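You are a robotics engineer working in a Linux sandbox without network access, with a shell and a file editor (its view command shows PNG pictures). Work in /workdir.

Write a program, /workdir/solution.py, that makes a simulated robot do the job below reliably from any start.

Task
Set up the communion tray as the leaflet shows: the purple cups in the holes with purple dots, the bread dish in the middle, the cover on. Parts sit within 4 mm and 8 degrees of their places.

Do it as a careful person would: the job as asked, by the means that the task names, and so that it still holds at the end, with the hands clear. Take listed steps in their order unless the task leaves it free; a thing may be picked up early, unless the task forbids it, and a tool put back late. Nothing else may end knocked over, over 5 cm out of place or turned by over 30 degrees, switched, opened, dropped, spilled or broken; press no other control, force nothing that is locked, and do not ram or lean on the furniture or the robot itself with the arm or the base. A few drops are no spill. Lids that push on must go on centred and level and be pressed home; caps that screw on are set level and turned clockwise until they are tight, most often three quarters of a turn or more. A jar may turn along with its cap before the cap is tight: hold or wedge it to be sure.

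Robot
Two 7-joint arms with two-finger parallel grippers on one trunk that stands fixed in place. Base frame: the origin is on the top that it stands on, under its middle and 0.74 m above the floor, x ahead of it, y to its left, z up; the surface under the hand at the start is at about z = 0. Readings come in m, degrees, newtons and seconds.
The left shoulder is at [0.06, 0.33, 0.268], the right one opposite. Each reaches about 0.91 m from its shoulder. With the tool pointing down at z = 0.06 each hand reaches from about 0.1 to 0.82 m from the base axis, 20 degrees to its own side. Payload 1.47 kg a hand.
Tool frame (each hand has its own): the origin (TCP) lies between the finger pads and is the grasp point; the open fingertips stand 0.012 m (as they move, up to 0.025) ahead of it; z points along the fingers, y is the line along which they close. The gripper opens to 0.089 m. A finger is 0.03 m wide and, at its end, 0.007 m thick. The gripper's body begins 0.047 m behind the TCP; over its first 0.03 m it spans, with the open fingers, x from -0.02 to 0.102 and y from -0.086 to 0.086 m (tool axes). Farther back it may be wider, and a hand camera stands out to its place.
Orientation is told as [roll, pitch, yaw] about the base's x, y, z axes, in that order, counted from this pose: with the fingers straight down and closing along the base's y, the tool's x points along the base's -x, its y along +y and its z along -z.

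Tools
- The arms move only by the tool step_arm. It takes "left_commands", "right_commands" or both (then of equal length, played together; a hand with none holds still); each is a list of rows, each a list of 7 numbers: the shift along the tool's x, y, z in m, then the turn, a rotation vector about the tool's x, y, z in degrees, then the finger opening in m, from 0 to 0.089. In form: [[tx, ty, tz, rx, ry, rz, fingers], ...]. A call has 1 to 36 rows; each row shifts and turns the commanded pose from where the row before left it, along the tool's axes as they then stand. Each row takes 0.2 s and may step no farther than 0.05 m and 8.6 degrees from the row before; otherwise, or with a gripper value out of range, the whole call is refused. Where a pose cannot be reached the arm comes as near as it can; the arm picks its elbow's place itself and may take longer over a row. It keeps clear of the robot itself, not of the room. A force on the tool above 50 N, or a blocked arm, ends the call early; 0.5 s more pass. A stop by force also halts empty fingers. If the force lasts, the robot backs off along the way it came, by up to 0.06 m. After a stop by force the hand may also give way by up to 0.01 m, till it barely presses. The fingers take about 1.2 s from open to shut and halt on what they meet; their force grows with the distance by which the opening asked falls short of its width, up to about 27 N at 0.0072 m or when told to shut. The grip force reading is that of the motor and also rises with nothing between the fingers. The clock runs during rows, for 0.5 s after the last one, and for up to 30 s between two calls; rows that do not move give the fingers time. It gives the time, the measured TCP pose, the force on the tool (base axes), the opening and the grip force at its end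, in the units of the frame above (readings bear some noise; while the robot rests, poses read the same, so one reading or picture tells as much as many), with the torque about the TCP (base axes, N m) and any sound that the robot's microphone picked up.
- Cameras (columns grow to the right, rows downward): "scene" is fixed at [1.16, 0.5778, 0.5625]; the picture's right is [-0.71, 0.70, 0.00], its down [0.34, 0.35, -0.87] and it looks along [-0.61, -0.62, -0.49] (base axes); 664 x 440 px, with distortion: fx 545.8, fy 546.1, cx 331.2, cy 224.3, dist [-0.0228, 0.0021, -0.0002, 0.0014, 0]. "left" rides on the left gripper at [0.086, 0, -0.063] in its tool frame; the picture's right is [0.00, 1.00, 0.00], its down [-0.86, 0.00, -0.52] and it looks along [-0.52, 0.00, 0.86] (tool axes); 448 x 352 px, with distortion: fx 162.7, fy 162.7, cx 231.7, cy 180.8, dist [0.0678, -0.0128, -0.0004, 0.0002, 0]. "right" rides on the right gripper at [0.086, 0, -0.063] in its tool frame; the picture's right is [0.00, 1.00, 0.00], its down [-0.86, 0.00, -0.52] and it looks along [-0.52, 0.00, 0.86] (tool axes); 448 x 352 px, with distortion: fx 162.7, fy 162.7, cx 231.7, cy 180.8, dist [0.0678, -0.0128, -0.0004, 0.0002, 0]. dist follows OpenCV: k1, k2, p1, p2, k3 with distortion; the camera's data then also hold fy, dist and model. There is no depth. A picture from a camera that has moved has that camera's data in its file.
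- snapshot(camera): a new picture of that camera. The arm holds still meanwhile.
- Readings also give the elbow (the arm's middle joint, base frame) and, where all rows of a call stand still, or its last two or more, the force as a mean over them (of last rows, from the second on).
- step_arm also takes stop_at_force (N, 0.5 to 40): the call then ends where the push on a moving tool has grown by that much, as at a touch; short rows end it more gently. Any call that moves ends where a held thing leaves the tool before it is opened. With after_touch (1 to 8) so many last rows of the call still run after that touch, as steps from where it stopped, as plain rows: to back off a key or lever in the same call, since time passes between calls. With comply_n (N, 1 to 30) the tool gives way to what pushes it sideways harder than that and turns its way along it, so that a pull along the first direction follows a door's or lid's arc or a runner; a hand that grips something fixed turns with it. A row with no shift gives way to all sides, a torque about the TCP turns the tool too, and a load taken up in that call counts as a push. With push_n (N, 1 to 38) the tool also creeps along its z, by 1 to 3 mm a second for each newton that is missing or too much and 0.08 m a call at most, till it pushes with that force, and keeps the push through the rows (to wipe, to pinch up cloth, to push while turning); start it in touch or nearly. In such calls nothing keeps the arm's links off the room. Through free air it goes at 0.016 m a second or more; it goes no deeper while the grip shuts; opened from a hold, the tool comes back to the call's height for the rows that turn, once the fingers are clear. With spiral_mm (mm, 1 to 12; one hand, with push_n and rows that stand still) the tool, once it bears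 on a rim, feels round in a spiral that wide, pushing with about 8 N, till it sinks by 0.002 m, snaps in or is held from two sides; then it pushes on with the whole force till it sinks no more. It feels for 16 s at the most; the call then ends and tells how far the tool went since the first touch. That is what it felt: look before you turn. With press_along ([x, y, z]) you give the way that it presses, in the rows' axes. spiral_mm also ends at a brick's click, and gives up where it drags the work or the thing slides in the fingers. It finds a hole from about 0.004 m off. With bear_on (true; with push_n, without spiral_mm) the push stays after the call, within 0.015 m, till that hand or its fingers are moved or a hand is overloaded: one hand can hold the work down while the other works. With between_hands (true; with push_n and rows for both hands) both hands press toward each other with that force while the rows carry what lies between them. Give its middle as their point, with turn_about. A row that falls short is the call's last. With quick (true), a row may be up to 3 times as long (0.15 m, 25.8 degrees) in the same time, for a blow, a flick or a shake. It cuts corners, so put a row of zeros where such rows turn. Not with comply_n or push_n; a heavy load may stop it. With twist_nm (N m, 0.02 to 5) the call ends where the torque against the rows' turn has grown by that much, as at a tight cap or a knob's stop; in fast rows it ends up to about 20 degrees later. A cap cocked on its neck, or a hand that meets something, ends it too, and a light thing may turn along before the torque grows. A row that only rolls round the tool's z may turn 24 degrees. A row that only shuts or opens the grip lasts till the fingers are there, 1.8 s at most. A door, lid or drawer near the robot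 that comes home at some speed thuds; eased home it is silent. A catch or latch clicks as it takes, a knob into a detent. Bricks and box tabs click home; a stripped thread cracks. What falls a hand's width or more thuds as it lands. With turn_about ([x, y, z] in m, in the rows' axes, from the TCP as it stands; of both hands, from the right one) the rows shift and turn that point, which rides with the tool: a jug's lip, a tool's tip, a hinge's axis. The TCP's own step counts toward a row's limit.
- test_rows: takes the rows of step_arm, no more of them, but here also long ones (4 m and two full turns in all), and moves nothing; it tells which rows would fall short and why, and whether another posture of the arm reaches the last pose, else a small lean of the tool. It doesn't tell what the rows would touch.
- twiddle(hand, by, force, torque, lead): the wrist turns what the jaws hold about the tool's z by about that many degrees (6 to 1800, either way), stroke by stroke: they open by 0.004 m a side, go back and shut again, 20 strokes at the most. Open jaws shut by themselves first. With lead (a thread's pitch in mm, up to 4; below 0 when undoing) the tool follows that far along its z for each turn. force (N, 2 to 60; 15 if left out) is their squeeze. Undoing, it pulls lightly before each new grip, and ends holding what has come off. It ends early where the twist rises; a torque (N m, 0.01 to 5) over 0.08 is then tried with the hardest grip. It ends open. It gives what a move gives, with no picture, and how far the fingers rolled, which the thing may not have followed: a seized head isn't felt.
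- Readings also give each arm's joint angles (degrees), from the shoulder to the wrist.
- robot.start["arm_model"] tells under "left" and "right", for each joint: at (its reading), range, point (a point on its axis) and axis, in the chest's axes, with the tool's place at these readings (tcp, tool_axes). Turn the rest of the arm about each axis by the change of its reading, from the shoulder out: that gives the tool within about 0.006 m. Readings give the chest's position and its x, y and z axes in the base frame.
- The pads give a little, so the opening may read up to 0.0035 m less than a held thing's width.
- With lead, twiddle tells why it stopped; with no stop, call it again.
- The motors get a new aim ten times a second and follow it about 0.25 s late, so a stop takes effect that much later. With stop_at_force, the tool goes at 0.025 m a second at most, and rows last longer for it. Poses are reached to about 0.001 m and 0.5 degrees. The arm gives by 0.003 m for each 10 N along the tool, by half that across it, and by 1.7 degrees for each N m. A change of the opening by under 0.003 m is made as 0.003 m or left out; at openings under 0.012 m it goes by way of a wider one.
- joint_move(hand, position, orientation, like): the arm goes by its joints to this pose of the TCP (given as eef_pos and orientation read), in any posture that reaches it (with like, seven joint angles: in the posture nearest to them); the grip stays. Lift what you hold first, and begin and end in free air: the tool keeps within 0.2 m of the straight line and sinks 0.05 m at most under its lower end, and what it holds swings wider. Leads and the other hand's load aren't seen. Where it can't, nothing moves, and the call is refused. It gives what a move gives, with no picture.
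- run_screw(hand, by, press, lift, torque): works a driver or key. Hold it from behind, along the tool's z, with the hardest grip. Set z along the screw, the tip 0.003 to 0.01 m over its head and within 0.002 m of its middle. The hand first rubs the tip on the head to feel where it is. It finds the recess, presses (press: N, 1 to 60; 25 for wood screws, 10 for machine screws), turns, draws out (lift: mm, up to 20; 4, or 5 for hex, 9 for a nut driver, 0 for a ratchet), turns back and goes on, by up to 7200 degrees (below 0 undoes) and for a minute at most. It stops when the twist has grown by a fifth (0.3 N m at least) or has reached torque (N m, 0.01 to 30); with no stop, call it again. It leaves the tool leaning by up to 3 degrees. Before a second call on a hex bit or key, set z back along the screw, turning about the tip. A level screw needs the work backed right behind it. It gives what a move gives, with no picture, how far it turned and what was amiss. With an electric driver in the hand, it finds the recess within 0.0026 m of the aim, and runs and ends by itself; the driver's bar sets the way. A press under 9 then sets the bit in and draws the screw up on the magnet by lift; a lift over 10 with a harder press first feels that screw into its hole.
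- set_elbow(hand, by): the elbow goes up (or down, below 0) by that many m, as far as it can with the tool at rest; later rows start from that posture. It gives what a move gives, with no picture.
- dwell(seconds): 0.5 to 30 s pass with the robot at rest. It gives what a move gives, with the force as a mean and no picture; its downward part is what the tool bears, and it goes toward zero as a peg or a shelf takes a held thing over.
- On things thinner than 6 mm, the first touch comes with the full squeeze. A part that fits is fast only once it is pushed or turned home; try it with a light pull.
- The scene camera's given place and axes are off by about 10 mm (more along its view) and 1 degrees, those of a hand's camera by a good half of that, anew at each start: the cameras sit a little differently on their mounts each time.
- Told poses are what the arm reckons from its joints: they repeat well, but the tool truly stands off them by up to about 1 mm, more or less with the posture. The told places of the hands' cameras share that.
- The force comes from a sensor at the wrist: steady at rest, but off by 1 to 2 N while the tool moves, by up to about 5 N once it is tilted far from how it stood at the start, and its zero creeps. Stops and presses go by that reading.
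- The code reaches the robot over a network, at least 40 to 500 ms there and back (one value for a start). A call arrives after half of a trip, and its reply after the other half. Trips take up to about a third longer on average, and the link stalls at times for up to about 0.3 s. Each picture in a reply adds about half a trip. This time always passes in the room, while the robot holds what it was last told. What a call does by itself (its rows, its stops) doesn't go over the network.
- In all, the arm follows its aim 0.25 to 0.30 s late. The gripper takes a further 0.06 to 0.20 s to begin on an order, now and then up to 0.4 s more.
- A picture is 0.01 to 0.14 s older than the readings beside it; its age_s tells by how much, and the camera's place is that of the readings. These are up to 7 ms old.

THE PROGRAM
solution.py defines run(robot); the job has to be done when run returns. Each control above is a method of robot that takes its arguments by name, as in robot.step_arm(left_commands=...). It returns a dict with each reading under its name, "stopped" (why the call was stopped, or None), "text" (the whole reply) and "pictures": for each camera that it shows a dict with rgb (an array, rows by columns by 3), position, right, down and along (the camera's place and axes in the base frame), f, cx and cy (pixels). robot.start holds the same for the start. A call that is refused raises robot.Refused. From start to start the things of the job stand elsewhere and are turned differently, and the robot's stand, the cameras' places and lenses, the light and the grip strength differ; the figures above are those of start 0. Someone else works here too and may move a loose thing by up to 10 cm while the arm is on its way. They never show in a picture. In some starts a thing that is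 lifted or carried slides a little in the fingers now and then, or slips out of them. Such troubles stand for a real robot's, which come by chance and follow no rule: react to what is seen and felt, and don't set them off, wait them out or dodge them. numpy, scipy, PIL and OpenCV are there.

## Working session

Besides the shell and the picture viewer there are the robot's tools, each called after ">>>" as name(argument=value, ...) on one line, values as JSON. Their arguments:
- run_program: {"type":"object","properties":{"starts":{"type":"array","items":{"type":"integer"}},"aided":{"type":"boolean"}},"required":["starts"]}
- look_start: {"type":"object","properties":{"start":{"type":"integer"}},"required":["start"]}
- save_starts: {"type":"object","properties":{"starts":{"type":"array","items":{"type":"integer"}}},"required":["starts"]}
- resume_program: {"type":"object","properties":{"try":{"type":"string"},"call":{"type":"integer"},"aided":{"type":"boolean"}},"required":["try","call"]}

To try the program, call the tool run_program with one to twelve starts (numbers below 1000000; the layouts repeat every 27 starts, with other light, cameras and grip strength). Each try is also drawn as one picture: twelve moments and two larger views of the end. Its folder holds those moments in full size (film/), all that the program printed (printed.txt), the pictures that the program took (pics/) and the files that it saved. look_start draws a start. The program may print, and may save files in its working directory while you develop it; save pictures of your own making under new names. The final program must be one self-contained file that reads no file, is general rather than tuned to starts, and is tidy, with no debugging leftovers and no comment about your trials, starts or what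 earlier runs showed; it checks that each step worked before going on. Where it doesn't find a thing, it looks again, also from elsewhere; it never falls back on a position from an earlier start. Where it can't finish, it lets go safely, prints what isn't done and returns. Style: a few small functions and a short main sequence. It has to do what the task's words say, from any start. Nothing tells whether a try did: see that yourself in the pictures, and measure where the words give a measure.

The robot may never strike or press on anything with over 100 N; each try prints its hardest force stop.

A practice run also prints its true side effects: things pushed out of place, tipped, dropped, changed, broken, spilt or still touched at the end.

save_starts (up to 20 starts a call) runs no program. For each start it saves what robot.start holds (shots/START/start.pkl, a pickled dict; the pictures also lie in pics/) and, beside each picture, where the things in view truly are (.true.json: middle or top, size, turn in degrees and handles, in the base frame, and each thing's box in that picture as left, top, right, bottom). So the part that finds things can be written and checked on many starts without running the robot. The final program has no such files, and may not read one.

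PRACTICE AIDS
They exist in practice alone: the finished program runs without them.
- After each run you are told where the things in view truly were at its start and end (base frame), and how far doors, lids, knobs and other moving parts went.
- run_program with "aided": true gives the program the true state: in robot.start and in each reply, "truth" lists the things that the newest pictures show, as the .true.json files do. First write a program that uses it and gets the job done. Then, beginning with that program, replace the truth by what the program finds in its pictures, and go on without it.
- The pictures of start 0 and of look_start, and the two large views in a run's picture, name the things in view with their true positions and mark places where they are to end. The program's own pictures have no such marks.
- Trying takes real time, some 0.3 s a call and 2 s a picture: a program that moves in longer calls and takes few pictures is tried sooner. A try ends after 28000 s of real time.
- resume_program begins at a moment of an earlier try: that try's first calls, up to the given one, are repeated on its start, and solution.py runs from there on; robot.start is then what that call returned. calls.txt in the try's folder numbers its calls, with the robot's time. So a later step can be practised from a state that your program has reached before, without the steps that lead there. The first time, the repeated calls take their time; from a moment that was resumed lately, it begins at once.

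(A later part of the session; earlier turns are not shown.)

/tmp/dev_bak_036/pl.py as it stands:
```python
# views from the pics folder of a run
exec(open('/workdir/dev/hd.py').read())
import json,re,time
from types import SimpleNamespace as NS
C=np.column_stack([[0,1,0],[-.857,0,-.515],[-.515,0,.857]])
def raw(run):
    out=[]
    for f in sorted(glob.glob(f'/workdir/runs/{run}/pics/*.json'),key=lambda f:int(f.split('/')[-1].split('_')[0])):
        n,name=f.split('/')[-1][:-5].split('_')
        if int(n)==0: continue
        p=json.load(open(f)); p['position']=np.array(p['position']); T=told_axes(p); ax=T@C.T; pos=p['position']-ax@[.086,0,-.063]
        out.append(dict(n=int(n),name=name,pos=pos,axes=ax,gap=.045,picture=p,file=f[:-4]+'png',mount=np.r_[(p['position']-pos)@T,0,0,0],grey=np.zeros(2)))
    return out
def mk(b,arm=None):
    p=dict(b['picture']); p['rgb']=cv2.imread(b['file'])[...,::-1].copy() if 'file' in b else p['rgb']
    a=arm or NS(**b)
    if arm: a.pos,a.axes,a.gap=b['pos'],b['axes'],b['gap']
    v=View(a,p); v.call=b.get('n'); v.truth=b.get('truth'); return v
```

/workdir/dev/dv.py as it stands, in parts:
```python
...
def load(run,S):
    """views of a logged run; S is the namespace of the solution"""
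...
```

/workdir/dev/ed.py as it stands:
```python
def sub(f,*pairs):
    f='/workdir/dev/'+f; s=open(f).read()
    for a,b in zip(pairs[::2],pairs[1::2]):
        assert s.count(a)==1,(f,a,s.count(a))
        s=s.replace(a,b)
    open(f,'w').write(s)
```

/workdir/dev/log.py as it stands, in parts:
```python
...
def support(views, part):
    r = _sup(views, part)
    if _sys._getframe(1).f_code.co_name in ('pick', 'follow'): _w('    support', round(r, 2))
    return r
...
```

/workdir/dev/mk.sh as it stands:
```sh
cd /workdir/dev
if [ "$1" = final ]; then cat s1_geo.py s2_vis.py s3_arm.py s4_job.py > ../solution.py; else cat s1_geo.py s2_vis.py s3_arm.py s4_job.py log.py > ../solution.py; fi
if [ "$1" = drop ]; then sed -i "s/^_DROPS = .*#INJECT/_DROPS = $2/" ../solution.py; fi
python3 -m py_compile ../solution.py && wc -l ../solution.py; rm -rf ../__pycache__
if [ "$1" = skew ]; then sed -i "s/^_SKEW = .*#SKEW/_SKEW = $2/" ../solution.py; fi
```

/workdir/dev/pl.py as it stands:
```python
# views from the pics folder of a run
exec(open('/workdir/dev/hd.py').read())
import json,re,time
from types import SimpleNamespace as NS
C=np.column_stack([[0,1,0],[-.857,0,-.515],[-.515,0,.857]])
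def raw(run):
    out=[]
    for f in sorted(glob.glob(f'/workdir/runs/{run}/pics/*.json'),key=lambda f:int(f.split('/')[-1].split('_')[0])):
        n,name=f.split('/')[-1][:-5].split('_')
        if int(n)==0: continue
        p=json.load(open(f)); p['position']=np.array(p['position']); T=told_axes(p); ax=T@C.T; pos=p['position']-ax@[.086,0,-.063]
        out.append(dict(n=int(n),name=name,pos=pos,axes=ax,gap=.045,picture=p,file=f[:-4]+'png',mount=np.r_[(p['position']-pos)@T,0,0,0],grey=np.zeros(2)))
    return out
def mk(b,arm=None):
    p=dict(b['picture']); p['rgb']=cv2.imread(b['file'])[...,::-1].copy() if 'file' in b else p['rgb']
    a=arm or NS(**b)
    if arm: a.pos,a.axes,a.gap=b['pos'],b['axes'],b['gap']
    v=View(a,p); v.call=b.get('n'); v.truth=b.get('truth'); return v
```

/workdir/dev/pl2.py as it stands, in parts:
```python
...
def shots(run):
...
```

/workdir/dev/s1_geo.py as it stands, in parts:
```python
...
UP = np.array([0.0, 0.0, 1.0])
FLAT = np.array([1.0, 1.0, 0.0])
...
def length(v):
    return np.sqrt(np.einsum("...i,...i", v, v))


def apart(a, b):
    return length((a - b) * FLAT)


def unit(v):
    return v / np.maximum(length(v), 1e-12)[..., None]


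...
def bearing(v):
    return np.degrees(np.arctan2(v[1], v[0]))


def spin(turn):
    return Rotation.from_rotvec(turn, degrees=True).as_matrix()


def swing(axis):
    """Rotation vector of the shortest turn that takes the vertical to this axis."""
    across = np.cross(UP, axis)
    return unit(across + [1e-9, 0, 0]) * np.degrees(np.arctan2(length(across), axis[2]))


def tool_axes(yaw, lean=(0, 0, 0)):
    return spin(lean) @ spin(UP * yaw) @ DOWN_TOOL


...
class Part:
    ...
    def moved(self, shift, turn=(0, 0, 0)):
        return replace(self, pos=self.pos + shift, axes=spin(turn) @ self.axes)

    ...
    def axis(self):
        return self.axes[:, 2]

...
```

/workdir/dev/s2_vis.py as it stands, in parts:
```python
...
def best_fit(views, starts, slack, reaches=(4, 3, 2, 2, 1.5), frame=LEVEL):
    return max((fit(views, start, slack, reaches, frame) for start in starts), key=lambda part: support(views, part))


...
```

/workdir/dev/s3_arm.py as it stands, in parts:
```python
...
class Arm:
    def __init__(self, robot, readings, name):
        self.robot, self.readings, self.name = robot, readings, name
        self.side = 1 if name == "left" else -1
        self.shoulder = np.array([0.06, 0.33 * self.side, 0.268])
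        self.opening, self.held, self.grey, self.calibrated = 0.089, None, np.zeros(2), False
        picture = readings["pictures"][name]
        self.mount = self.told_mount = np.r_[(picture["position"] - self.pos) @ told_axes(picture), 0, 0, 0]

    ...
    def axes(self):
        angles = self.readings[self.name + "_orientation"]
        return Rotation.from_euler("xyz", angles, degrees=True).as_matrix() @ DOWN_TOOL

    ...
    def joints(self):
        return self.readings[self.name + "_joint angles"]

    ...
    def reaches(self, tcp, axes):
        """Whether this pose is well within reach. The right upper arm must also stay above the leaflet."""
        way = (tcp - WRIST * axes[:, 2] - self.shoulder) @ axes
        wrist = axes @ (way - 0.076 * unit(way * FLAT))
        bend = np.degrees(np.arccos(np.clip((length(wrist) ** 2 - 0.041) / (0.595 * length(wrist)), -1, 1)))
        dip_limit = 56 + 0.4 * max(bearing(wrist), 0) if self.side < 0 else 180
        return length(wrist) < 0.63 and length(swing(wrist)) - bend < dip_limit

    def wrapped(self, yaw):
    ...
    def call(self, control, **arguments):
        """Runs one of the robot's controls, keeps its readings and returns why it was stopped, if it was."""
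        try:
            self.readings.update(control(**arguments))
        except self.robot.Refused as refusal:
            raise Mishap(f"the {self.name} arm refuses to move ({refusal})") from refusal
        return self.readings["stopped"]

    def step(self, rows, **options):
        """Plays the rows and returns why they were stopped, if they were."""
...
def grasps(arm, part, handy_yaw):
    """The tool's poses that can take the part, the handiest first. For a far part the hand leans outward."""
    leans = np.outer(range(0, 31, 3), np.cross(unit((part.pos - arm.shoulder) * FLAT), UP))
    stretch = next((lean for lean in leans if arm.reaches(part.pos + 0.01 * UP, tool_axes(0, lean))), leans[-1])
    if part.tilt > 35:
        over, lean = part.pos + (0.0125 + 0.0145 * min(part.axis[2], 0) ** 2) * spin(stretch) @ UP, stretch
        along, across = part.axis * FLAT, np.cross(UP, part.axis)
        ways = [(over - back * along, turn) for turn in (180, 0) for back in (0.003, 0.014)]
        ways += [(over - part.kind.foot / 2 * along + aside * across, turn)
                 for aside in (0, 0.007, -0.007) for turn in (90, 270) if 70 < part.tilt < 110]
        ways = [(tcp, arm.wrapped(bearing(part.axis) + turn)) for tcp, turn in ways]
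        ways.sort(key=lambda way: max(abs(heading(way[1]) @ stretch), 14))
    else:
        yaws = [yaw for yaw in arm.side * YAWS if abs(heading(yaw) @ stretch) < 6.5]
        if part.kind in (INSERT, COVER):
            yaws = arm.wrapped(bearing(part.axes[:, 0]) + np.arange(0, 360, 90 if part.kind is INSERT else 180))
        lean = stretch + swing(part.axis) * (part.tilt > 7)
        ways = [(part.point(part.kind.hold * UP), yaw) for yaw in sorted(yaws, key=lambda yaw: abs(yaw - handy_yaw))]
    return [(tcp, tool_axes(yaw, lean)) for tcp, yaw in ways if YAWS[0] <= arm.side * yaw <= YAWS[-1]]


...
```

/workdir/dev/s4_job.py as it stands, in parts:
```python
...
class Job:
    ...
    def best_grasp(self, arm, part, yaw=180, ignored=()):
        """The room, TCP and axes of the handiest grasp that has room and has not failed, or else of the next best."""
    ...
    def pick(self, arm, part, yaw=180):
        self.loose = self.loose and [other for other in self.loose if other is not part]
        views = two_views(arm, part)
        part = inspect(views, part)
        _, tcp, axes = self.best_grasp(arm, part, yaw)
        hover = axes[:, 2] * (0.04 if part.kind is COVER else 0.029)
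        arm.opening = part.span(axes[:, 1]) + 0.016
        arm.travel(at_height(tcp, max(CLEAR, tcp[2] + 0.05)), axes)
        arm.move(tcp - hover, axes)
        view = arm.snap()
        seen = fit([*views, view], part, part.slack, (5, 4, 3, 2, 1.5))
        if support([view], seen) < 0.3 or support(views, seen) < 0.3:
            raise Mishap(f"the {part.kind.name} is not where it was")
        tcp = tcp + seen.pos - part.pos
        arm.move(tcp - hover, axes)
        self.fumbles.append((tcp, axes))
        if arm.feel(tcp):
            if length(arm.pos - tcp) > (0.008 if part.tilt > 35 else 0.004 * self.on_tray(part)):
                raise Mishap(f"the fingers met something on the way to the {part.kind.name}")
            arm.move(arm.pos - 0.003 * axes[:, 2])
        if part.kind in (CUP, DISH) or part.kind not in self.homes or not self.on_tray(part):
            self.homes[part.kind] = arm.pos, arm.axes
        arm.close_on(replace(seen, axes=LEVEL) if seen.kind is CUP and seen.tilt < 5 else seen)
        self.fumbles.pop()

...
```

>>> resume_program(try="061_start2013", call=721, aided=true)

```text
start 2013: the program ran to its end; ended at 1216 s after 3 calls; force stops 0; side effects: none; picture: runs/064_start2013/film.png
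truly, at the start (base frame, m): communion tray middle [0.535, -0.029, 0.014], turned 100.0 degrees; cup insert middle [0.412, -0.381, 0.015], turned -65.0 degrees; communion cup middle [0.724, -0.438, 0.013], turned -111.0 degrees; communion cup middle [0.684, -0.204, 0.025], turned -117.0 degrees; communion cup middle [0.665, -0.331, 0.025], turned 90.0 degrees; communion cup middle [0.59, -0.316, 0.025], turned -91.0 degrees; communion cup middle [0.601, -0.198, 0.025], turned 90.0 degrees; communion cup middle [0.601, -0.265, 0.025], turned 90.0 degrees; communion cup middle [0.671, 0.34, 0.025], turned 4.0 degrees; communion cup middle [0.68, 0.161, 0.025], turned -132.0 degrees; communion cup middle [0.66, 0.236, 0.025], turned -170.0 degrees; communion cup middle [0.594, 0.148, 0.025], turned 92.0 degrees; communion cup middle [0.592, 0.215, 0.025], turned 92.0 degrees; communion cup middle [0.589, 0.281, 0.025], turned 92.0 degrees; bread dish middle [0.63, -0.398, 0.022], turned 90.0 degrees; tray cover middle [0.452, 0.243, 0.058], turned 92.0 degrees
truly, at the end (base frame, m): communion tray middle [0.535, -0.029, 0.014], turned 100.0 degrees; tray cover middle [0.535, -0.027, 0.073], turned 90.0 degrees; leaflet middle [0.22, -0.019, 0.133], turned 90.0 degrees; drain board middle [0.514, 0.245, 0.003], turned 92.0 degrees; drain board middle [0.525, -0.298, 0.003], turned 90.0 degrees
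[0.4989, 0.0124, 0.1744] [0.4683, -0.4598, 0.2597]
cups 12 tilts [0, 0, 0, 0, 0, 0, 0, 0, 0, 0, 0, 0] z [0.023]
communion tray [0.535, -0.029, 0.014] 0 100.0
cup insert [0.535, -0.029, 0.027] 0 -90.0
bread dish [0.535, -0.03, 0.037] 0 93.0
tray cover [0.535, -0.027, 0.073] 0 90.0
off [np.float64(1.0), np.float64(1.1), np.float64(1.6), np.float64(0.0), np.float64(1.1), np.float64(0.6), np.float64(1.4), np.float64(2.0), np.float64(1.4), np.float64(0.0), np.float64(0.6), np.float64(0.6)]
```

```bash
cd /workdir/dev; python3 - <<'E'
from ed import sub
sub('s3_arm.py','''        self.shoulder = np.array([0.06, 0.33 * self.side, 0.268])
''','''        self.shoulder = np.array([0.06, 0.33 * self.side, 0.268])
        self.dip_limit = 180 if name == "left" else 56      # the right upper arm has the leaflet under it
''','''        """Whether this pose is well within reach. The right upper arm must also stay above the leaflet."""
''','''        """Whether this pose is well within reach, without the upper arm dipping too far."""
''','''        dip_limit = 56 + 0.4 * max(bearing(wrist), 0) if self.side < 0 else 180
        return length(wrist) < 0.63 and length(swing(wrist)) - bend < dip_limit
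''','''        return length(wrist) < 0.63 and length(swing(wrist)) - bend < self.dip_limit + 0.4 * max(bearing(wrist), 0)
''','''from refusal
''','''from refusal
        if "upper arm" in (self.readings["stopped"] or ""):
            self.dip_limit = min(self.dip_limit, self.joints[1]) - 3
''','''    leans = np.outer(range(0, 31, 3), np.cross(unit((part.pos - arm.shoulder) * FLAT), UP))
    stretch = next((lean for lean in leans if arm.reaches(part.pos + 0.01 * UP, tool_axes(0, lean))), leans[-1])
    if part.tilt > 35:
        over, lean = part.pos + (0.0125 + 0.0145 * min(part.axis[2], 0) ** 2) * spin(stretch) @ UP, stretch
''','''    askew = swing(part.axis) * (7 < part.tilt <= 35)
    leans = askew + np.outer(range(0, 31, 3), np.cross(unit((part.pos - arm.shoulder) * FLAT), UP))
    lean = next((lean for lean in leans if arm.reaches(part.pos + 0.01 * UP, tool_axes(0, lean))), leans[-1])
    stretch = lean - askew
    if part.tilt > 35:
        over = part.pos + (0.0125 + 0.0145 * min(part.axis[2], 0) ** 2) * spin(lean) @ UP
''','''        lean = stretch + swing(part.axis) * (part.tilt > 7)
''','')
sub('s4_job.py','''        _, tcp, axes = self.best_grasp(arm, part, yaw)
''','''        _, tcp, axes = self.best_grasp(arm, part, yaw)
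        self.fumbles.append((tcp, axes))
''','''        self.fumbles.append((tcp, axes))
        if arm.feel''','''        if arm.feel''')
E
awk 'length>120' s1_geo.py s2_vis.py s3_arm.py s4_job.py; sed -n '/^def grasps/,/^def clearance/p' s3_arm.py; cd ..; sh dev/mk.sh
```

```text
def grasps(arm, part, handy_yaw):
    """The tool's poses that can take the part, the handiest first. For a far part the hand leans outward."""
    askew = swing(part.axis) * (7 < part.tilt <= 35)
    leans = askew + np.outer(range(0, 31, 3), np.cross(unit((part.pos - arm.shoulder) * FLAT), UP))
    lean = next((lean for lean in leans if arm.reaches(part.pos + 0.01 * UP, tool_axes(0, lean))), leans[-1])
    stretch = lean - askew
    if part.tilt > 35:
        over = part.pos + (0.0125 + 0.0145 * min(part.axis[2], 0) ** 2) * spin(lean) @ UP
        along, across = part.axis * FLAT, np.cross(UP, part.axis)
        ways = [(over - back * along, turn) for turn in (180, 0) for back in (0.003, 0.014)]
        ways += [(over - part.kind.foot / 2 * along + aside * across, turn)
                 for aside in (0, 0.007, -0.007) for turn in (90, 270) if 70 < part.tilt < 110]
        ways = [(tcp, arm.wrapped(bearing(part.axis) + turn)) for tcp, turn in ways]
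        ways.sort(key=lambda way: max(abs(heading(way[1]) @ stretch), 14))
    else:
        yaws = [yaw for yaw in arm.side * YAWS if abs(heading(yaw) @ stretch) < 6.5]
        if part.kind in (INSERT, COVER):
            yaws = arm.wrapped(bearing(part.axes[:, 0]) + np.arange(0, 360, 90 if part.kind is INSERT else 180))
        ways = [(part.point(part.kind.hold * UP), yaw) for yaw in sorted(yaws, key=lambda yaw: abs(yaw - handy_yaw))]
    return [(tcp, tool_axes(yaw, lean)) for tcp, yaw in ways if YAWS[0] <= arm.side * yaw <= YAWS[-1]]


def clearance(points, parts):
1332 ../solution.py
```

>>> run_program(starts=[2016,2014,2017,2002,2008,18], aided=true)

```text
start 2016: the program ran to its end; ended at 739 s after 530 calls; force stops 0; side effects: none; picture: runs/065_start2016/film.png
truly, at the start (base frame, m): communion tray middle [0.486, -0.019, 0.014], turned 94.0 degrees; cup insert middle [0.479, -0.321, 0.015], turned -180.0 degrees; communion cup middle [0.665, -0.265, 0.025], turned 90.0 degrees; communion cup middle [0.615, -0.199, 0.025], turned -119.0 degrees; communion cup middle [0.73, -0.181, 0.012], turned 91.0 degrees; communion cup middle [0.601, -0.331, 0.025], turned 90.0 degrees; communion cup middle [0.61, -0.421, 0.025], turned -1.0 degrees; communion cup middle [0.601, -0.265, 0.025], turned 90.0 degrees; communion cup middle [0.495, 0.162, 0.025], turned -11.0 degrees; communion cup middle [0.65, 0.169, 0.025], turned 6.0 degrees; communion cup middle [0.68, 0.237, 0.025], turned 92.0 degrees; communion cup middle [0.7, 0.356, 0.025], turned -119.0 degrees; communion cup middle [0.601, 0.25, 0.025], turned 128.0 degrees; communion cup middle [0.601, 0.335, 0.025], turned 142.0 degrees; bread dish middle [0.701,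 -0.416, 0.02], turned 44.0 degrees; tray cover middle [0.45, 0.309, 0.058], turned -89.0 degrees
truly, at the end (base frame, m): communion tray middle [0.486, -0.019, 0.014], turned 94.0 degrees; tray cover middle [0.486, -0.019, 0.073], turned -90.0 degrees; drain board middle [0.525, -0.298, 0.003], turned 90.0 degrees; drain board middle [0.539, 0.265, 0.003], turned 92.0 degrees
Not as planned: the cup is not where it was.
The tray is set up.

start 2014: the program ran to its end; ended at 1054 s after 677 calls; force stops 0; side effects: none; picture: runs/065_start2014/film.png
truly, at the start (base frame, m): communion tray middle [0.544, -0.017, 0.014], turned 89.0 degrees; cup insert middle [0.455, -0.299, 0.015], turned 86.0 degrees; communion cup middle [0.48, -0.45, 0.019], turned 99.0 degrees; communion cup middle [0.679, -0.222, 0.025], turned -30.0 degrees; communion cup middle [0.714, -0.367, 0.013], turned -107.0 degrees; communion cup middle [0.591, -0.342, 0.025], turned 86.0 degrees; communion cup middle [0.6, -0.209, 0.025], turned 86.0 degrees; communion cup middle [0.595, -0.276, 0.025], turned 86.0 degrees; communion cup middle [0.676, 0.213, 0.025], turned -52.0 degrees; communion cup middle [0.596, 0.358, 0.025], turned -116.0 degrees; communion cup middle [0.672, 0.358, 0.025], turned -116.0 degrees; communion cup middle [0.652, 0.293, 0.025], turned -13.0 degrees; communion cup middle [0.589, 0.208, 0.025], turned 86.0 degrees; communion cup middle [0.593, 0.274, 0.025], turned 86.0 degrees; bread dish middle [0.657, -0.423, 0.022], turned -71.0 degrees; tray cover middle [0.452, 0.25, 0.058], turned 86.0 degrees
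truly, at the end (base frame, m): communion tray middle [0.544, -0.017, 0.014], turned 89.0 degrees; tray cover middle [0.545, -0.017, 0.073], turned -90.0 degrees; drain board middle [0.517, -0.304, 0.003], turned 86.0 degrees; drain board middle [0.515, 0.246, 0.003], turned 86.0 degrees
Not as planned: the cup is not where it was.
Not as planned: the cup is not where it was.
Not as planned: the bread dish is not between the fingers.
The tray is set up.

start 2017: the program ran to its end; ended at 792 s after 566 calls; force stops 0; side effects: none; picture: runs/065_start2017/film.png
truly, at the start (base frame, m): communion tray middle [0.546, -0.032, 0.014], turned 79.0 degrees; cup insert middle [0.421, -0.387, 0.015], turned -96.0 degrees; communion cup middle [0.507, -0.233, 0.025], turned -180.0 degrees; communion cup middle [0.665, -0.198, 0.025], turned 90.0 degrees; communion cup middle [0.599, -0.46, 0.013], turned 32.0 degrees; communion cup middle [0.569, -0.339, 0.025], turned 9.0 degrees; communion cup middle [0.601, -0.198, 0.025], turned 90.0 degrees; communion cup middle [0.601, -0.265, 0.025], turned 90.0 degrees; communion cup middle [0.665, 0.271, 0.025], turned 90.0 degrees; communion cup middle [0.592, 0.149, 0.025], turned -124.0 degrees; communion cup middle [0.665, 0.205, 0.025], turned 90.0 degrees; communion cup middle [0.671, 0.351, 0.025], turned 122.0 degrees; communion cup middle [0.611, 0.227, 0.025], turned 165.0 degrees; communion cup middle [0.604, 0.312, 0.025], turned 153.0 degrees; bread dish middle [0.635, -0.447, 0.02], turned -167.0 degrees; tray cover middle [0.44, 0.233, 0.058], turned -175.0 degrees
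truly, at the end (base frame, m): communion tray middle [0.546, -0.032, 0.014], turned 79.0 degrees; tray cover middle [0.547, -0.033, 0.073], turned 90.0 degrees; drain board middle [0.525, -0.298, 0.003], turned 90.0 degrees; drain board middle [0.525, 0.238, 0.003], turned 90.0 degrees
Not as planned: the cup is not where it was.
The tray is set up.

start 2002: the program ran to its end; ended at 630 s after 442 calls; force stops 0; side effects: none; picture: runs/065_start2002/film.png
truly, at the start (base frame, m): communion tray middle [0.513, -0.028, 0.014], turned 81.0 degrees; cup insert middle [0.425, -0.294, 0.015], turned -5.0 degrees; communion cup middle [0.673, -0.432, 0.025], turned -153.0 degrees; communion cup middle [0.68, -0.233, 0.025], turned 123.0 degrees; communion cup middle [0.662, -0.309, 0.025], turned -141.0 degrees; communion cup middle [0.6, -0.366, 0.025], turned 158.0 degrees; communion cup middle [0.681, -0.367, 0.025], turned 14.0 degrees; communion cup middle [0.601, -0.265, 0.025], turned 90.0 degrees; communion cup middle [0.675, 0.235, 0.025], turned 35.0 degrees; communion cup middle [0.659, 0.154, 0.025], turned 165.0 degrees; communion cup middle [0.629, 0.337, 0.025], turned 175.0 degrees; communion cup middle [0.592, 0.145, 0.025], turned 87.0 degrees; communion cup middle [0.596, 0.212, 0.025], turned 87.0 degrees; communion cup middle [0.6, 0.278, 0.025], turned 87.0 degrees; bread dish middle [0.597, -0.445, 0.02], turned 110.0 degrees; tray cover middle [0.46, 0.253, 0.058], turned 87.0 degrees
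truly, at the end (base frame, m): communion tray middle [0.514, -0.028, 0.014], turned 81.0 degrees; tray cover middle [0.514, -0.029, 0.073], turned -90.0 degrees; drain board middle [0.525, -0.298, 0.003], turned 90.0 degrees; drain board middle [0.523, 0.249, 0.003], turned 87.0 degrees
The tray is set up.

start 2008: the program ran to its end; ended at 654 s after 483 calls; force stops 0; side effects: none; picture: runs/065_start2008/film.png
truly, at the start (base frame, m): communion tray middle [0.539, -0.023, 0.014], turned 84.0 degrees; cup insert middle [0.451, -0.301, 0.015], turned 85.0 degrees; communion cup middle [0.655, -0.285, 0.025], turned 85.0 degrees; communion cup middle [0.661, -0.218, 0.025], turned 85.0 degrees; communion cup middle [0.65, -0.35, 0.025], turned 85.0 degrees; communion cup middle [0.586, -0.345, 0.025], turned 85.0 degrees; communion cup middle [0.597, -0.213, 0.025], turned 85.0 degrees; communion cup middle [0.591, -0.279, 0.025], turned 85.0 degrees; communion cup middle [0.725, 0.344, 0.013], turned -67.0 degrees; communion cup middle [0.725, 0.134, 0.013], turned 83.0 degrees; communion cup middle [0.63, 0.349, 0.025], turned -121.0 degrees; communion cup middle [0.67, 0.202, 0.025], turned -168.0 degrees; communion cup middle [0.601, 0.205, 0.025], turned 90.0 degrees; communion cup middle [0.601, 0.271, 0.025], turned 90.0 degrees; bread dish middle [0.638, -0.425, 0.022], turned -71.0 degrees; tray cover middle [0.462, 0.238, 0.058], turned 90.0 degrees
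truly, at the end (base frame, m): communion tray middle [0.539, -0.023, 0.014], turned 84.0 degrees; tray cover middle [0.539, -0.024, 0.073], turned -90.0 degrees; drain board middle [0.513, -0.306, 0.003], turned 85.0 degrees; drain board middle [0.525, 0.238, 0.003], turned 90.0 degrees
The tray is set up.

start 18: the program ran to its end; ended at 828 s after 530 calls; force stops 0; side effects: none; picture: runs/065_start18/film.png
truly, at the start (base frame, m): communion tray middle [0.486, -0.019, 0.014], turned 94.0 degrees; cup insert middle [0.479, -0.321, 0.015], turned -180.0 degrees; communion cup middle [0.665, -0.265, 0.025], turned 90.0 degrees; communion cup middle [0.615, -0.199, 0.025], turned -119.0 degrees; communion cup middle [0.73, -0.181, 0.012], turned 91.0 degrees; communion cup middle [0.601, -0.331, 0.025], turned 90.0 degrees; communion cup middle [0.61, -0.421, 0.025], turned -1.0 degrees; communion cup middle [0.601, -0.265, 0.025], turned 90.0 degrees; communion cup middle [0.495, 0.162, 0.025], turned -11.0 degrees; communion cup middle [0.65, 0.169, 0.025], turned 6.0 degrees; communion cup middle [0.68, 0.237, 0.025], turned 92.0 degrees; communion cup middle [0.7, 0.356, 0.025], turned -119.0 degrees; communion cup middle [0.601, 0.25, 0.025], turned 128.0 degrees; communion cup middle [0.601, 0.335, 0.025], turned 142.0 degrees; bread dish middle [0.701, -0.416, 0.02], turned 44.0 degrees; tray cover middle [0.45, 0.309, 0.058], turned -89.0 degrees
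truly, at the end (base frame, m): communion tray middle [0.486, -0.019, 0.014], turned 94.0 degrees; tray cover middle [0.485, -0.02, 0.073], turned -90.0 degrees; drain board middle [0.525, -0.298, 0.003], turned 90.0 degrees; drain board middle [0.539, 0.265, 0.003], turned 92.0 degrees
Not as planned: the cup is not where it was.
The tray is set up.
```

```bash
cd /workdir; python3 dev/fin.py 065; grep -H "STOP\|MOVE\|MISSED\|SOUND\|Traceback" runs/065*/log.txt | cut -c1-230; for s in 2016 18; do awk '/pick \[ right <gold bread/{f=1} f' runs/065_start$s/log.txt | grep -v follow.best | head -13 | cut -c1-250; done; grep -h -B2 "sits" runs/065*/log.txt | grep "sits" | awk 'NR%2==0'; for d in runs/065*; do grep -A1 "check_grip.*gold cover" $d/log.txt | grep feel; done
```

```text
/065_start18 12 cups off 2.0 tilt 0 z 0.023 | dish [('1.4', 0, 0.037)] | insert 180.0 1.4 | cover -90.0 0 1.4
65_start2002 12 cups off 1.7 tilt 0 z 0.023 | dish [('1.0', 0, 0.037)] | insert -3.0 1.4 | cover -90.0 0 1.0
65_start2008 12 cups off 2.2 tilt 0 z 0.023 | dish [('1.4', 0, 0.037)] | insert 91.0 1.0 | cover -90.0 0 1.0
65_start2014 12 cups off 2.1 tilt 0 z 0.023 | dish [('1.4', 0, 0.037)] | insert 89.0 2.0 | cover -90.0 0 1.0
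65_start2016 12 cups off 2.1 tilt 0 z 0.023 | dish [('1.0', 0, 0.037)] | insert -180.0 0.0 | cover -90.0 0 0.0
65_start2017 12 cups off 2.6 tilt 0 z 0.023 | dish [('1.0', 0, 0.037)] | insert -90.0 1.0 | cover 90.0 0 1.4
runs/065_start18/log.txt: 549.5 #474   MOVE right [ 0.742 -0.178  0.028] [-0.4 -0.3 -0.2] [12.4, 50.6, 0.2, 79.3, -0.4, 37.9, 0.4]
runs/065_start2014/log.txt: 802.2 #703   STOP stopped in row 2 (right hand): the held thing left the tool; the commanded pose is now the measured one
runs/065_start2016/log.txt: 481.1 #470   MOVE right [ 0.737 -0.18   0.054] [0.5 0.7 0.1] [21.4, 47.9, -12.0, 80.4, 13.3, 41.0, -7.3]
runs/065_start2016/log.txt: 482.2 #473   MOVE right [ 0.737 -0.18   0.053] [-0.2 -0.8 -0. ] [21.6, 47.8, -12.1, 81.0, 13.0, 40.4, -7.7]
runs/065_start2016/log.txt: 485.6 #475   MOVE right [ 0.742 -0.178  0.029] [ 0.  -0.2  0.2] [21.1, 51.2, -11.5, 79.0, 13.2, 38.9, -7.6]
 640.5 #608 pick [ right <gold bread dish [ 0.7008 -0.4155  0.0191] t13 b-1 d[-0.2  0.5 -0.9] t14 y44.0> -90.000]
 644.9 #614   inspect.polished [] -> [0.922 <gold bread dish [ 0.7017 -0.4162  0.026 ] t13 b0 d[ 0.7 -0.2  6. ] t14 y44.0>]
 644.9 #614   pick.best_grasp [right] -> [0.012 [ 0.7073 -0.416   0.0493] M]
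 647.8 #618   pick.fit [[v610 v613 v617]] -> <gold bread dish [ 0.7014 -0.4156  0.0222] t13 b0 d[0.4 0.4 2.2] t14 y44.0>
 647.8 #618     support 0.77
 647.8 #618     support 0.92
 651.2 #620   feel False [0.4 0.5 0.5] z 0.046
 653.5 #621   grip 0.047 0.0562 27.9 [-1.0, -0.7, 0.0]
 653.5 #621 place [ right  -90.000]
 658.8 #626   check_grip.best_fit [[v625] [<gold bread dish [ 0.486  -0.0192  0.0701] t0 b78 d[ 0.  -0.2  2.1] t1 y121.0>]] -> <gold bread dish [ 0.4862 -0.0188  0.0686] t0 b78 d[0.2 0.2 0.6] t1 y121.0>
 658.8 #626     support 0.62
 662.9 #629   feel True [-0.7  0.   9.1] z 0.0641
 664.4 #630   grip 0.0682 0.0684 0.1 [-0.8, -0.6, 0.0]
 721.0 #608 pick [ right <gold bread dish [ 0.7006 -0.415   0.0184] t13 b1 d[-0.4  1.  -1.6] t14 y44.0> -90.000]
 726.6 #614   inspect.polished [] -> [0.950 <gold bread dish [ 0.7008 -0.4152  0.0206] t13 b0 d[-0.2  0.8  0.6] t14 y44.0>]
 726.6 #614   pick.best_grasp [right] -> [0.012 [ 0.7064 -0.415   0.0439] M]
 729.9 #618   pick.fit [[v610 v613 v617]] -> <gold bread dish [ 0.7007 -0.4151  0.0203] t14 b1 d[-0.3  0.9  0.3] t14 y44.0>
 729.9 #618     support 0.73
 729.9 #618     support 0.95
 733.8 #620   feel False [-0.9  0.  -0.3] z 0.0433
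 735.6 #621   grip 0.047 0.0564 22.6 [-0.2, 0.0, 0.6]
 735.6 #621 place [ right  -90.000]
 741.1 #626   check_grip.best_fit [[v625] [<gold bread dish [ 0.4841 -0.0191  0.07  ] t0 b79 d[-0.9 -0.1  1. ] t0 y121.0>]] -> <gold bread dish [ 0.4842 -0.019   0.0693] t0 b79 d[-0.8  0.   0.3] t0 y121.0>
 741.1 #626     support 0.62
 746.0 #629   feel True [0.4 0.6 8. ] z 0.0611
 747.6 #630   grip 0.0684 0.0683 0.1 [-0.4, -0.4, 0.0]
 822.4 #693   set_on_tray.sits True foot 1.0 z -1.2 tilt 0.9
 625.7 #575   set_on_tray.sits True foot 1.2 z 0.2 tilt 0.5
 650.5 #622   set_on_tray.sits True foot 1.5 z -1.5 tilt 0.5
1049.7 #899   set_on_tray.sits True foot 1.3 z -1.7 tilt 0.7
 735.5 #693   set_on_tray.sits True foot 1.3 z 0.3 tilt 0.4
 787.2 #742   set_on_tray.sits True foot 1.1 z 1.4 tilt 0.2
 806.4 #679   feel True [0.3 0.6 7.9] z 0.1152
 609.9 #561   feel True [0.3 0.1 7.8] z 0.1185
 636.3 #608   feel True [ 0.5 -0.   7.7] z 0.1145
1034.0 #885   feel True [0.5 0.6 7.7] z 0.114
 720.4 #679   feel True [ 0.  -0.6  8.6] z 0.1155
 771.5 #728   feel True [-0.  -0.3  9.2] z 0.1201
```

```bash
cd /workdir; grep -v "find.polished\|^           <" runs/065_start2002/log.txt | head -24 | cut -c1-250;  python3 - <<'E'
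import pickle,glob
for d in sorted(glob.glob('runs/0[2356]*/log.pkl')):
    try: L=pickle.load(open(d,'rb'))
    except Exception: continue
    ys=[];last=None
    for i,c in enumerate(L):
        if c[0]=='snapshot':
            for o in c[2].get('truth') or []:
                if 'insert' in o['name'] and abs(o['centre'][2]-.027)<.0015 and o['tilt']<1:
                    y=(o['yaw']+45)%90-45
                    if y!=last: ys.append((i,y)); last=y
    if ys: print(d.split('/')[1],ys[:12])
E
```

```text
  35.3 #26   joint_move [-20.4, -13.3, 3.0, 146.5, 26.6, 52.5, -114.4]
  41.2 #34   sight.calibrate [right] -> < insert [ 0.4257 -0.2931  0.008 ] t0 b85 d[0.7 0.9 1. ] t0 y-5.0>
  49.5 #42   joint_move [42.1, 17.5, -2.8, 105.9, 0.6, 56.6, 38.9]
  49.5 #44   inspect.polished [] -> [0.854 < tray [ 0.5135 -0.0265  0.0144] t0 b0 d[0.5 1.5 0.4] t0 y81.0>]
  49.5 #44 pick [ right < insert [ 0.4257 -0.2931  0.008 ] t0 b85 d[0.7 0.9 1. ] t0 y-5.0>]
  54.4 #50   inspect.polished [] -> [0.926 < insert [ 0.4258 -0.2932  0.0083] t0 b85 d[0.8 0.7 1.3] t0 y-5.0>]
  54.4 #50   pick.best_grasp [right] -> [0.012 [ 0.4257 -0.2933  0.0328] M]
  57.4 #54   pick.fit [[v46 v49 v53]] -> < insert [ 0.4258 -0.2934  0.0083] t0 b85 d[0.8 0.6 1.3] t0 y-5.0>
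  57.4 #54     support 0.9
  57.4 #54     support 0.93
  61.1 #56   feel False [-0.4 -0.   0.4] z 0.0332
  63.4 #57   grip 0.047 0.054 21.5 [-0.3, 0.3, 0.0]
  63.4 #57 place [ right  180]
  68.1 #62   check_grip.best_fit [[v61] [< insert [ 0.514  -0.027   0.0478] t0 b90 d[-0.   2.   6.8] t0 y-3.0>]] -> < insert [ 0.514  -0.0274  0.0437] t2 b87 d[0.3 1.5 2.7] t0 y-3.0>
  72.0 #65   feel True [ 0.5  0.4 10.5] z 0.051
  73.6 #66   grip 0.066 0.0656 0.2 [0.1, 0.0, -0.2]
  80.8 #76   inspect.polished [] -> [0.858 < insert [ 0.5144 -0.0255  0.0208] t1 b-3 d[0.3 1.5 1.8] t0 y-3.0>]
  80.8 #76   set_on_tray.sits True foot 1.3 z 1.3 tilt 0.6
  99.9 #102   joint_move [-13.3, 27.8, 1.3, 87.3, -0.6, 64.7, -12.1]
 124.6 #116   joint_move [44.4, 33.2, 0.5, 84.8, -0.5, 62.3, 65.1]
 143.6 #136   survey.calibrate [left] -> < insert [ 0.5137 -0.0265  0.0197] t0 b-3 d[-0.3  0.5  0.7] t0 y-3.0>
 191.1 #175   holes 0 ['0.23w', '0.19w', '0.15w', '0.12p', '0.08w', '0.04w', '-0.01p', '0.05w', '0.06w', '0.14p', '0.10w', '0.16w', '0.25w'] < insert [ 0.5137 -0.0265  0.0195] t0 b-3 d[-0.3  0.5  0.5] t0 y-3.0> < tray [ 0.5133 -0.0275  0.0143] t0 b0 
 191.1 #175 survey
 191.1 #175 pick [ left <purple cup [0.5926 0.1452 0.0263] t1 b0 d[0.6 0.2 1.3] t0 y87.0> 177.091]
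020_start0 [(67, 0.0), (277, -1.0)]
020_start13 [(68, 0.0)]
020_start2 [(67, 0.0), (277, 1.0)]
020_start7 [(67, 0.0)]
020_start9 [(97, 1.0), (226, 0.0), (1412, -2.0)]
021_start0 [(67, 0.0), (1628, -1.0)]
021_start1 [(68, 0.0)]
021_start10 [(68, 0.0)]
021_start4 [(67, 0.0)]
021_start6 [(67, 0.0), (1354, 1.0)]
021_start7 [(67, 0.0)]
022_start13 [(68, 0.0)]
022_start14 [(68, 0.0)]
022_start15 [(69, 0.0), (200, 1.0), (226, 0.0), (333, 1.0)]
022_start2 [(67, 0.0)]
022_start5 [(68, 0.0)]
022_start7 [(67, 0.0), (330, -1.0)]
022_start9 [(68, 0.0)]
036_start1 [(74, 0.0), (594, -1.0)]
036_start21 [(96, 0.0)]
036_start26 [(67, 0.0)]
036_start8 [(67, 0.0)]
038_start1025 [(68, 0.0), (199, -1.0), (252, 0.0), (512, 1.0)]
059_start1 [(68, 1.0), (431, 0.0)]
059_start13 [(68, 0.0), (600, 1.0)]
059_start21 [(67, 0.0)]
059_start26 [(67, 0.0)]
059_start8 [(67, 0.0)]
065_start18 [(68, 0.0)]
065_start2002 [(69, -3.0)]
065_start2008 [(68, 0.0), (226, 1.0), (252, 0.0), (459, 1.0)]
065_start2014 [(67, -1.0), (252, 0.0), (462, -1.0)]
065_start2016 [(68, 0.0)]
065_start2017 [(69, 0.0)]
```

```bash
cd /workdir; ls start0 start0/pics shots | head -50; python3 -c "
import json;d=json.load(open('shots/4/pics/000_scene.true.json'));print(json.dumps(d)[:1500])"
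```

```text
shots:
0
1
10
11
12
13
14
15
16
17
18
19
2
3
4
5
6
7
8
9

start0:
pics

start0/pics:
000_left.json
000_left.png
000_right.json
000_right.png
000_scene.json
000_scene.png
{"time_s": 0.0, "things": [{"name": "communion tray", "centre": [0.513, -0.028, 0.014], "size": [0.195, 0.195, 0.028], "yaw": 81.0, "tilt": 0, "foot_top_z": [0.0, 0.028], "box": [225, 205, 328, 265]}, {"name": "cup insert", "centre": [0.425, -0.294, 0.015], "size": [0.186, 0.186, 0.019], "yaw": -5.0, "tilt": 0, "foot_top_z": [0.006, 0.025], "box": [70, 249, 187, 311]}, {"name": "communion cup", "centre": [0.673, -0.432, 0.025], "size": [0.032, 0.032, 0.038], "yaw": -153.0, "tilt": 0, "foot_top_z": [0.006, 0.044], "box": [135, 359, 161, 396]}, {"name": "communion cup", "centre": [0.68, -0.233, 0.025], "size": [0.032, 0.032, 0.038], "yaw": 123.0, "tilt": 0, "foot_top_z": [0.006, 0.044], "box": [253, 293, 274, 324]}, {"name": "communion cup", "centre": [0.662, -0.309, 0.025], "size": [0.032, 0.032, 0.038], "yaw": -141.0, "tilt": 0, "foot_top_z": [0.006, 0.044], "box": [205, 311, 229, 344]}, {"name": "communion cup", "centre": [0.6, -0.366, 0.025], "size": [0.032, 0.032, 0.038], "yaw": 158.0, "tilt": 0, "foot_top_z": [0.006, 0.044], "box": [143, 313, 168, 346]}, {"name": "communion cup", "centre": [0.681, -0.367, 0.025], "size": [0.032, 0.032, 0.038], "yaw": 14.0, "tilt": 0, "foot_top_z": [0.006, 0.044], "box": [180, 336, 206, 371]}, {"name": "communion cup", "centre": [0.601, -0.265, 0.025], "size": [0.032, 0.032, 0.038], "yaw": 90.0, "tilt": 0, "foot_top_z": [0.006, 0.044], "box": [201, 283, 222, 313]}, {"name": "communion cup", "centre": [0.675, 0.235, 0.025], "size": [0.032, 
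```

>>> look_start(start=2002)

```text
clock: 0.0
left_eef_pos: [0.3554, 0.6002, 0.321]
left_orientation: [0.0, 0.1, -0.1]
left_ft_force: [0.0, 0.0, 0.0]
left_torque: [0.0, 0.0, 0.0]
left_finger_gap: 0.0888
left_finger_force: 0.0
left_joint angles: [-52.0, -15.5, 8.4, 117.5, 2.2, 77.9, 135.5]
left_elbow: [0.0489, 0.3031, 0.5639]
right_eef_pos: [0.4177, -0.1985, 0.3201]
right_orientation: [0.0, -0.1, 0.1]
right_ft_force: [0.0, 0.0, 0.0]
right_torque: [0.0, 0.0, 0.0]
right_finger_gap: 0.0888
right_finger_force: 0.0
right_joint angles: [80.8, -31.4, -46.9, 120.1, -22.6, 83.0, -138.8]
right_elbow: [0.0789, -0.457, 0.5371]
chest position: [-0.0001, -0.0001, 0.268]
chest axes: [[1.0, 0.0004, 0.0], [-0.0004, 1.0, 0.0], [0.0, 0.0, 1.0]]
pictures: runs/066_start2002/pics/000_scene.png, runs/066_start2002/pics/000_right.png, runs/066_start2002/pics/000_left.png
```

View /workdir/runs/066_start2002/pics/000_scene.png

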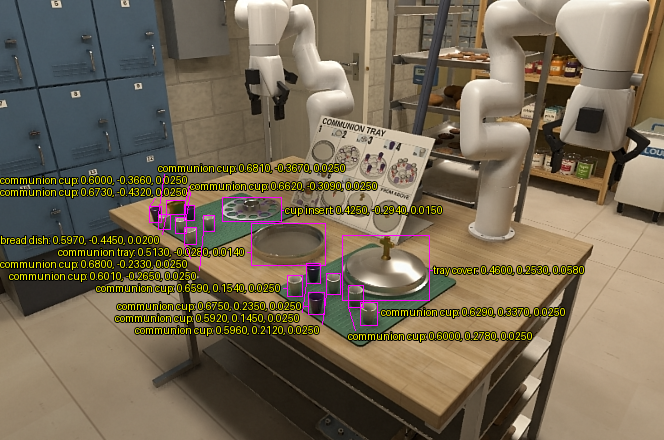

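```bash
cd /workdir/dev; cat > u57.py <<'E'
exec(open('/workdir/dev/pl2.py').read()); cv2.setNumThreads(1)
import re,os
if not os.path.exists('ihover.pkl'):
    cases=[]
    for f in sorted(glob.glob('/workdir/runs/0[2356]*/log.txt')):
        run=f.split('/')[-2]
        ns=[int(m.group(1)) for m in re.finditer(r'check_grip.\w*fit \[\[v(\d+)\].* -> < insert',open(f).read())]
        if not ns: continue
        try: B=shots(run)
        except Exception as e: continue
        for n in ns:
            b=B[n]; o=[o for o in b['truth'] or [] if 'insert' in o['name']]
            if o: b['run']=run; b['part']=o[0]; cases.append(b)
    pickle.dump(cases,open('ihover.pkl','wb'))
cases=pickle.load(open('ihover.pkl','rb')); V=[mk(b) for b in cases]; print(len(cases))
S=(0.002,0.0005,0.003,0.5,5,1,0); RE=(5,4,3,2,2,1.5)
for b,v in zip(cases,V):
    o=b['part']; d=(np.array(o['centre'])-v.tcp)*1000
    if abs(d[2]+17)>2.5 or o['tilt']>1 or abs((o['yaw']+45)%90-45)>1: print(b['run'],d.round(1),o['tilt'],o['yaw'])
for name,turns,slids,twists in (('single',(0,),(0,),(0,)),('5x3',range(-4,5,2),(0,.005,.01),(0,)),('1x3x3',(0,),(0,.005,.01),(-4,0,4))):
  for rot,slid,tw in ((0,0,0),(2,.004,0),(0,.008,3),(-3,.01,-3),(0,.005,6)):
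    E=[]
    for b,v in zip(cases,V):
        o=b['part']
        if o['tilt']>1: continue
        p=Part(INSERT,np.array(o['centre'])-.0065*UP,spin(UP*o['yaw'])); ax=v.tool
        q=p.moved(slid*UP,ax[:,1]*rot+tw*UP)
        f=best_fit([v],[q.moved(s*ax[:,2],t*ax[:,1]+w*ax[:,2]) for s in slids for t in turns for w in twists],S,RE,ax)
        E.append([apart(f.pos,p.pos)*1000,(f.pos-p.pos)[2]*1000,f.tilt,abs((bearing(f.axes[:,0])-o['yaw']+45)%90-45),support([v],f)])
    E=np.array(E); print(name,(rot,slid,tw),'med',np.median(E,0).round(2),'max',E.max(0).round(1),'min',E.min(0).round(2)[[1,4]],flush=True)
E
time python3 u57.py
```

```text
38
059_start1 [ -0.9  -0.3 -21.3] 0 91.0
065_start2002 [  0.4  -2.  -23.7] 0 -3.0
065_start2014 [ -1.8  -0.7 -20.3] 0 89.0
single (0, 0, 0) med [0.75 0.44 0.28 0.22 0.74] max [1.6 1.6 1.2 0.5 0.8] min [-1.38  0.71]
single (2, 0.004, 0) med [0.71 0.67 0.35 0.22 0.74] max [1.6 4.  4.  0.5 0.8] min [-1.28  0.21]
single (0, 0.008, 3) med [0.47 7.21 0.87 2.65 0.2 ] max [1.3 9.2 3.  3.7 0.7] min [3.49 0.11]
single (-3, 0.01, -3) med [0.44 9.74 4.03 2.92 0.19] max [ 1.  11.2  6.6  3.8  0.5] min [8.02 0.1 ]
single (0, 0.005, 6) med [0.54 4.94 0.69 5.24 0.17] max [1.  6.2 2.1 6.4 0.2] min [4.01 0.1 ]
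5x3 (0, 0, 0) med [0.74 0.46 0.28 0.22 0.74] max [1.6 1.6 1.2 0.5 0.8] min [-1.39  0.71]
5x3 (2, 0.004, 0) med [0.74 0.46 0.3  0.22 0.74] max [1.6 1.7 1.3 0.5 0.8] min [-1.38  0.71]
5x3 (0, 0.008, 3) med [0.59 0.03 0.35 0.27 0.72] max [1.5 1.6 3.4 1.7 0.8] min [-2.31  0.33]
5x3 (-3, 0.01, -3) med [0.75 0.45 0.3  0.21 0.74] max [1.5 1.6 1.2 3.3 0.8] min [-1.39  0.32]
5x3 (0, 0.005, 6) med [0.65 0.26 2.53 4.67 0.25] max [2.8 7.  4.  5.9 0.4] min [-5.48  0.18]
1x3x3 (0, 0, 0) med [0.75 0.44 0.28 0.22 0.74] max [1.6 1.6 1.2 0.5 0.8] min [-1.38  0.71]
1x3x3 (2, 0.004, 0) med [0.74 0.43 0.27 0.22 0.74] max [1.6 1.6 1.3 0.5 0.8] min [-1.39  0.71]
1x3x3 (0, 0.008, 3) med [0.74 0.45 0.29 0.22 0.74] max [1.6 1.6 1.2 0.5 0.8] min [-1.38  0.71]
1x3x3 (-3, 0.01, -3) med [0.75 0.83 0.54 0.23 0.73] max [1.6 1.9 2.2 0.6 0.8] min [-1.01  0.57]
1x3x3 (0, 0.005, 6) med [0.74 0.44 0.28 0.24 0.74] max [1.6 1.6 1.2 0.5 0.8] min [-1.39  0.7 ]
real	1m21.299s
user	1m13.892s
sys	0m0.862s
```

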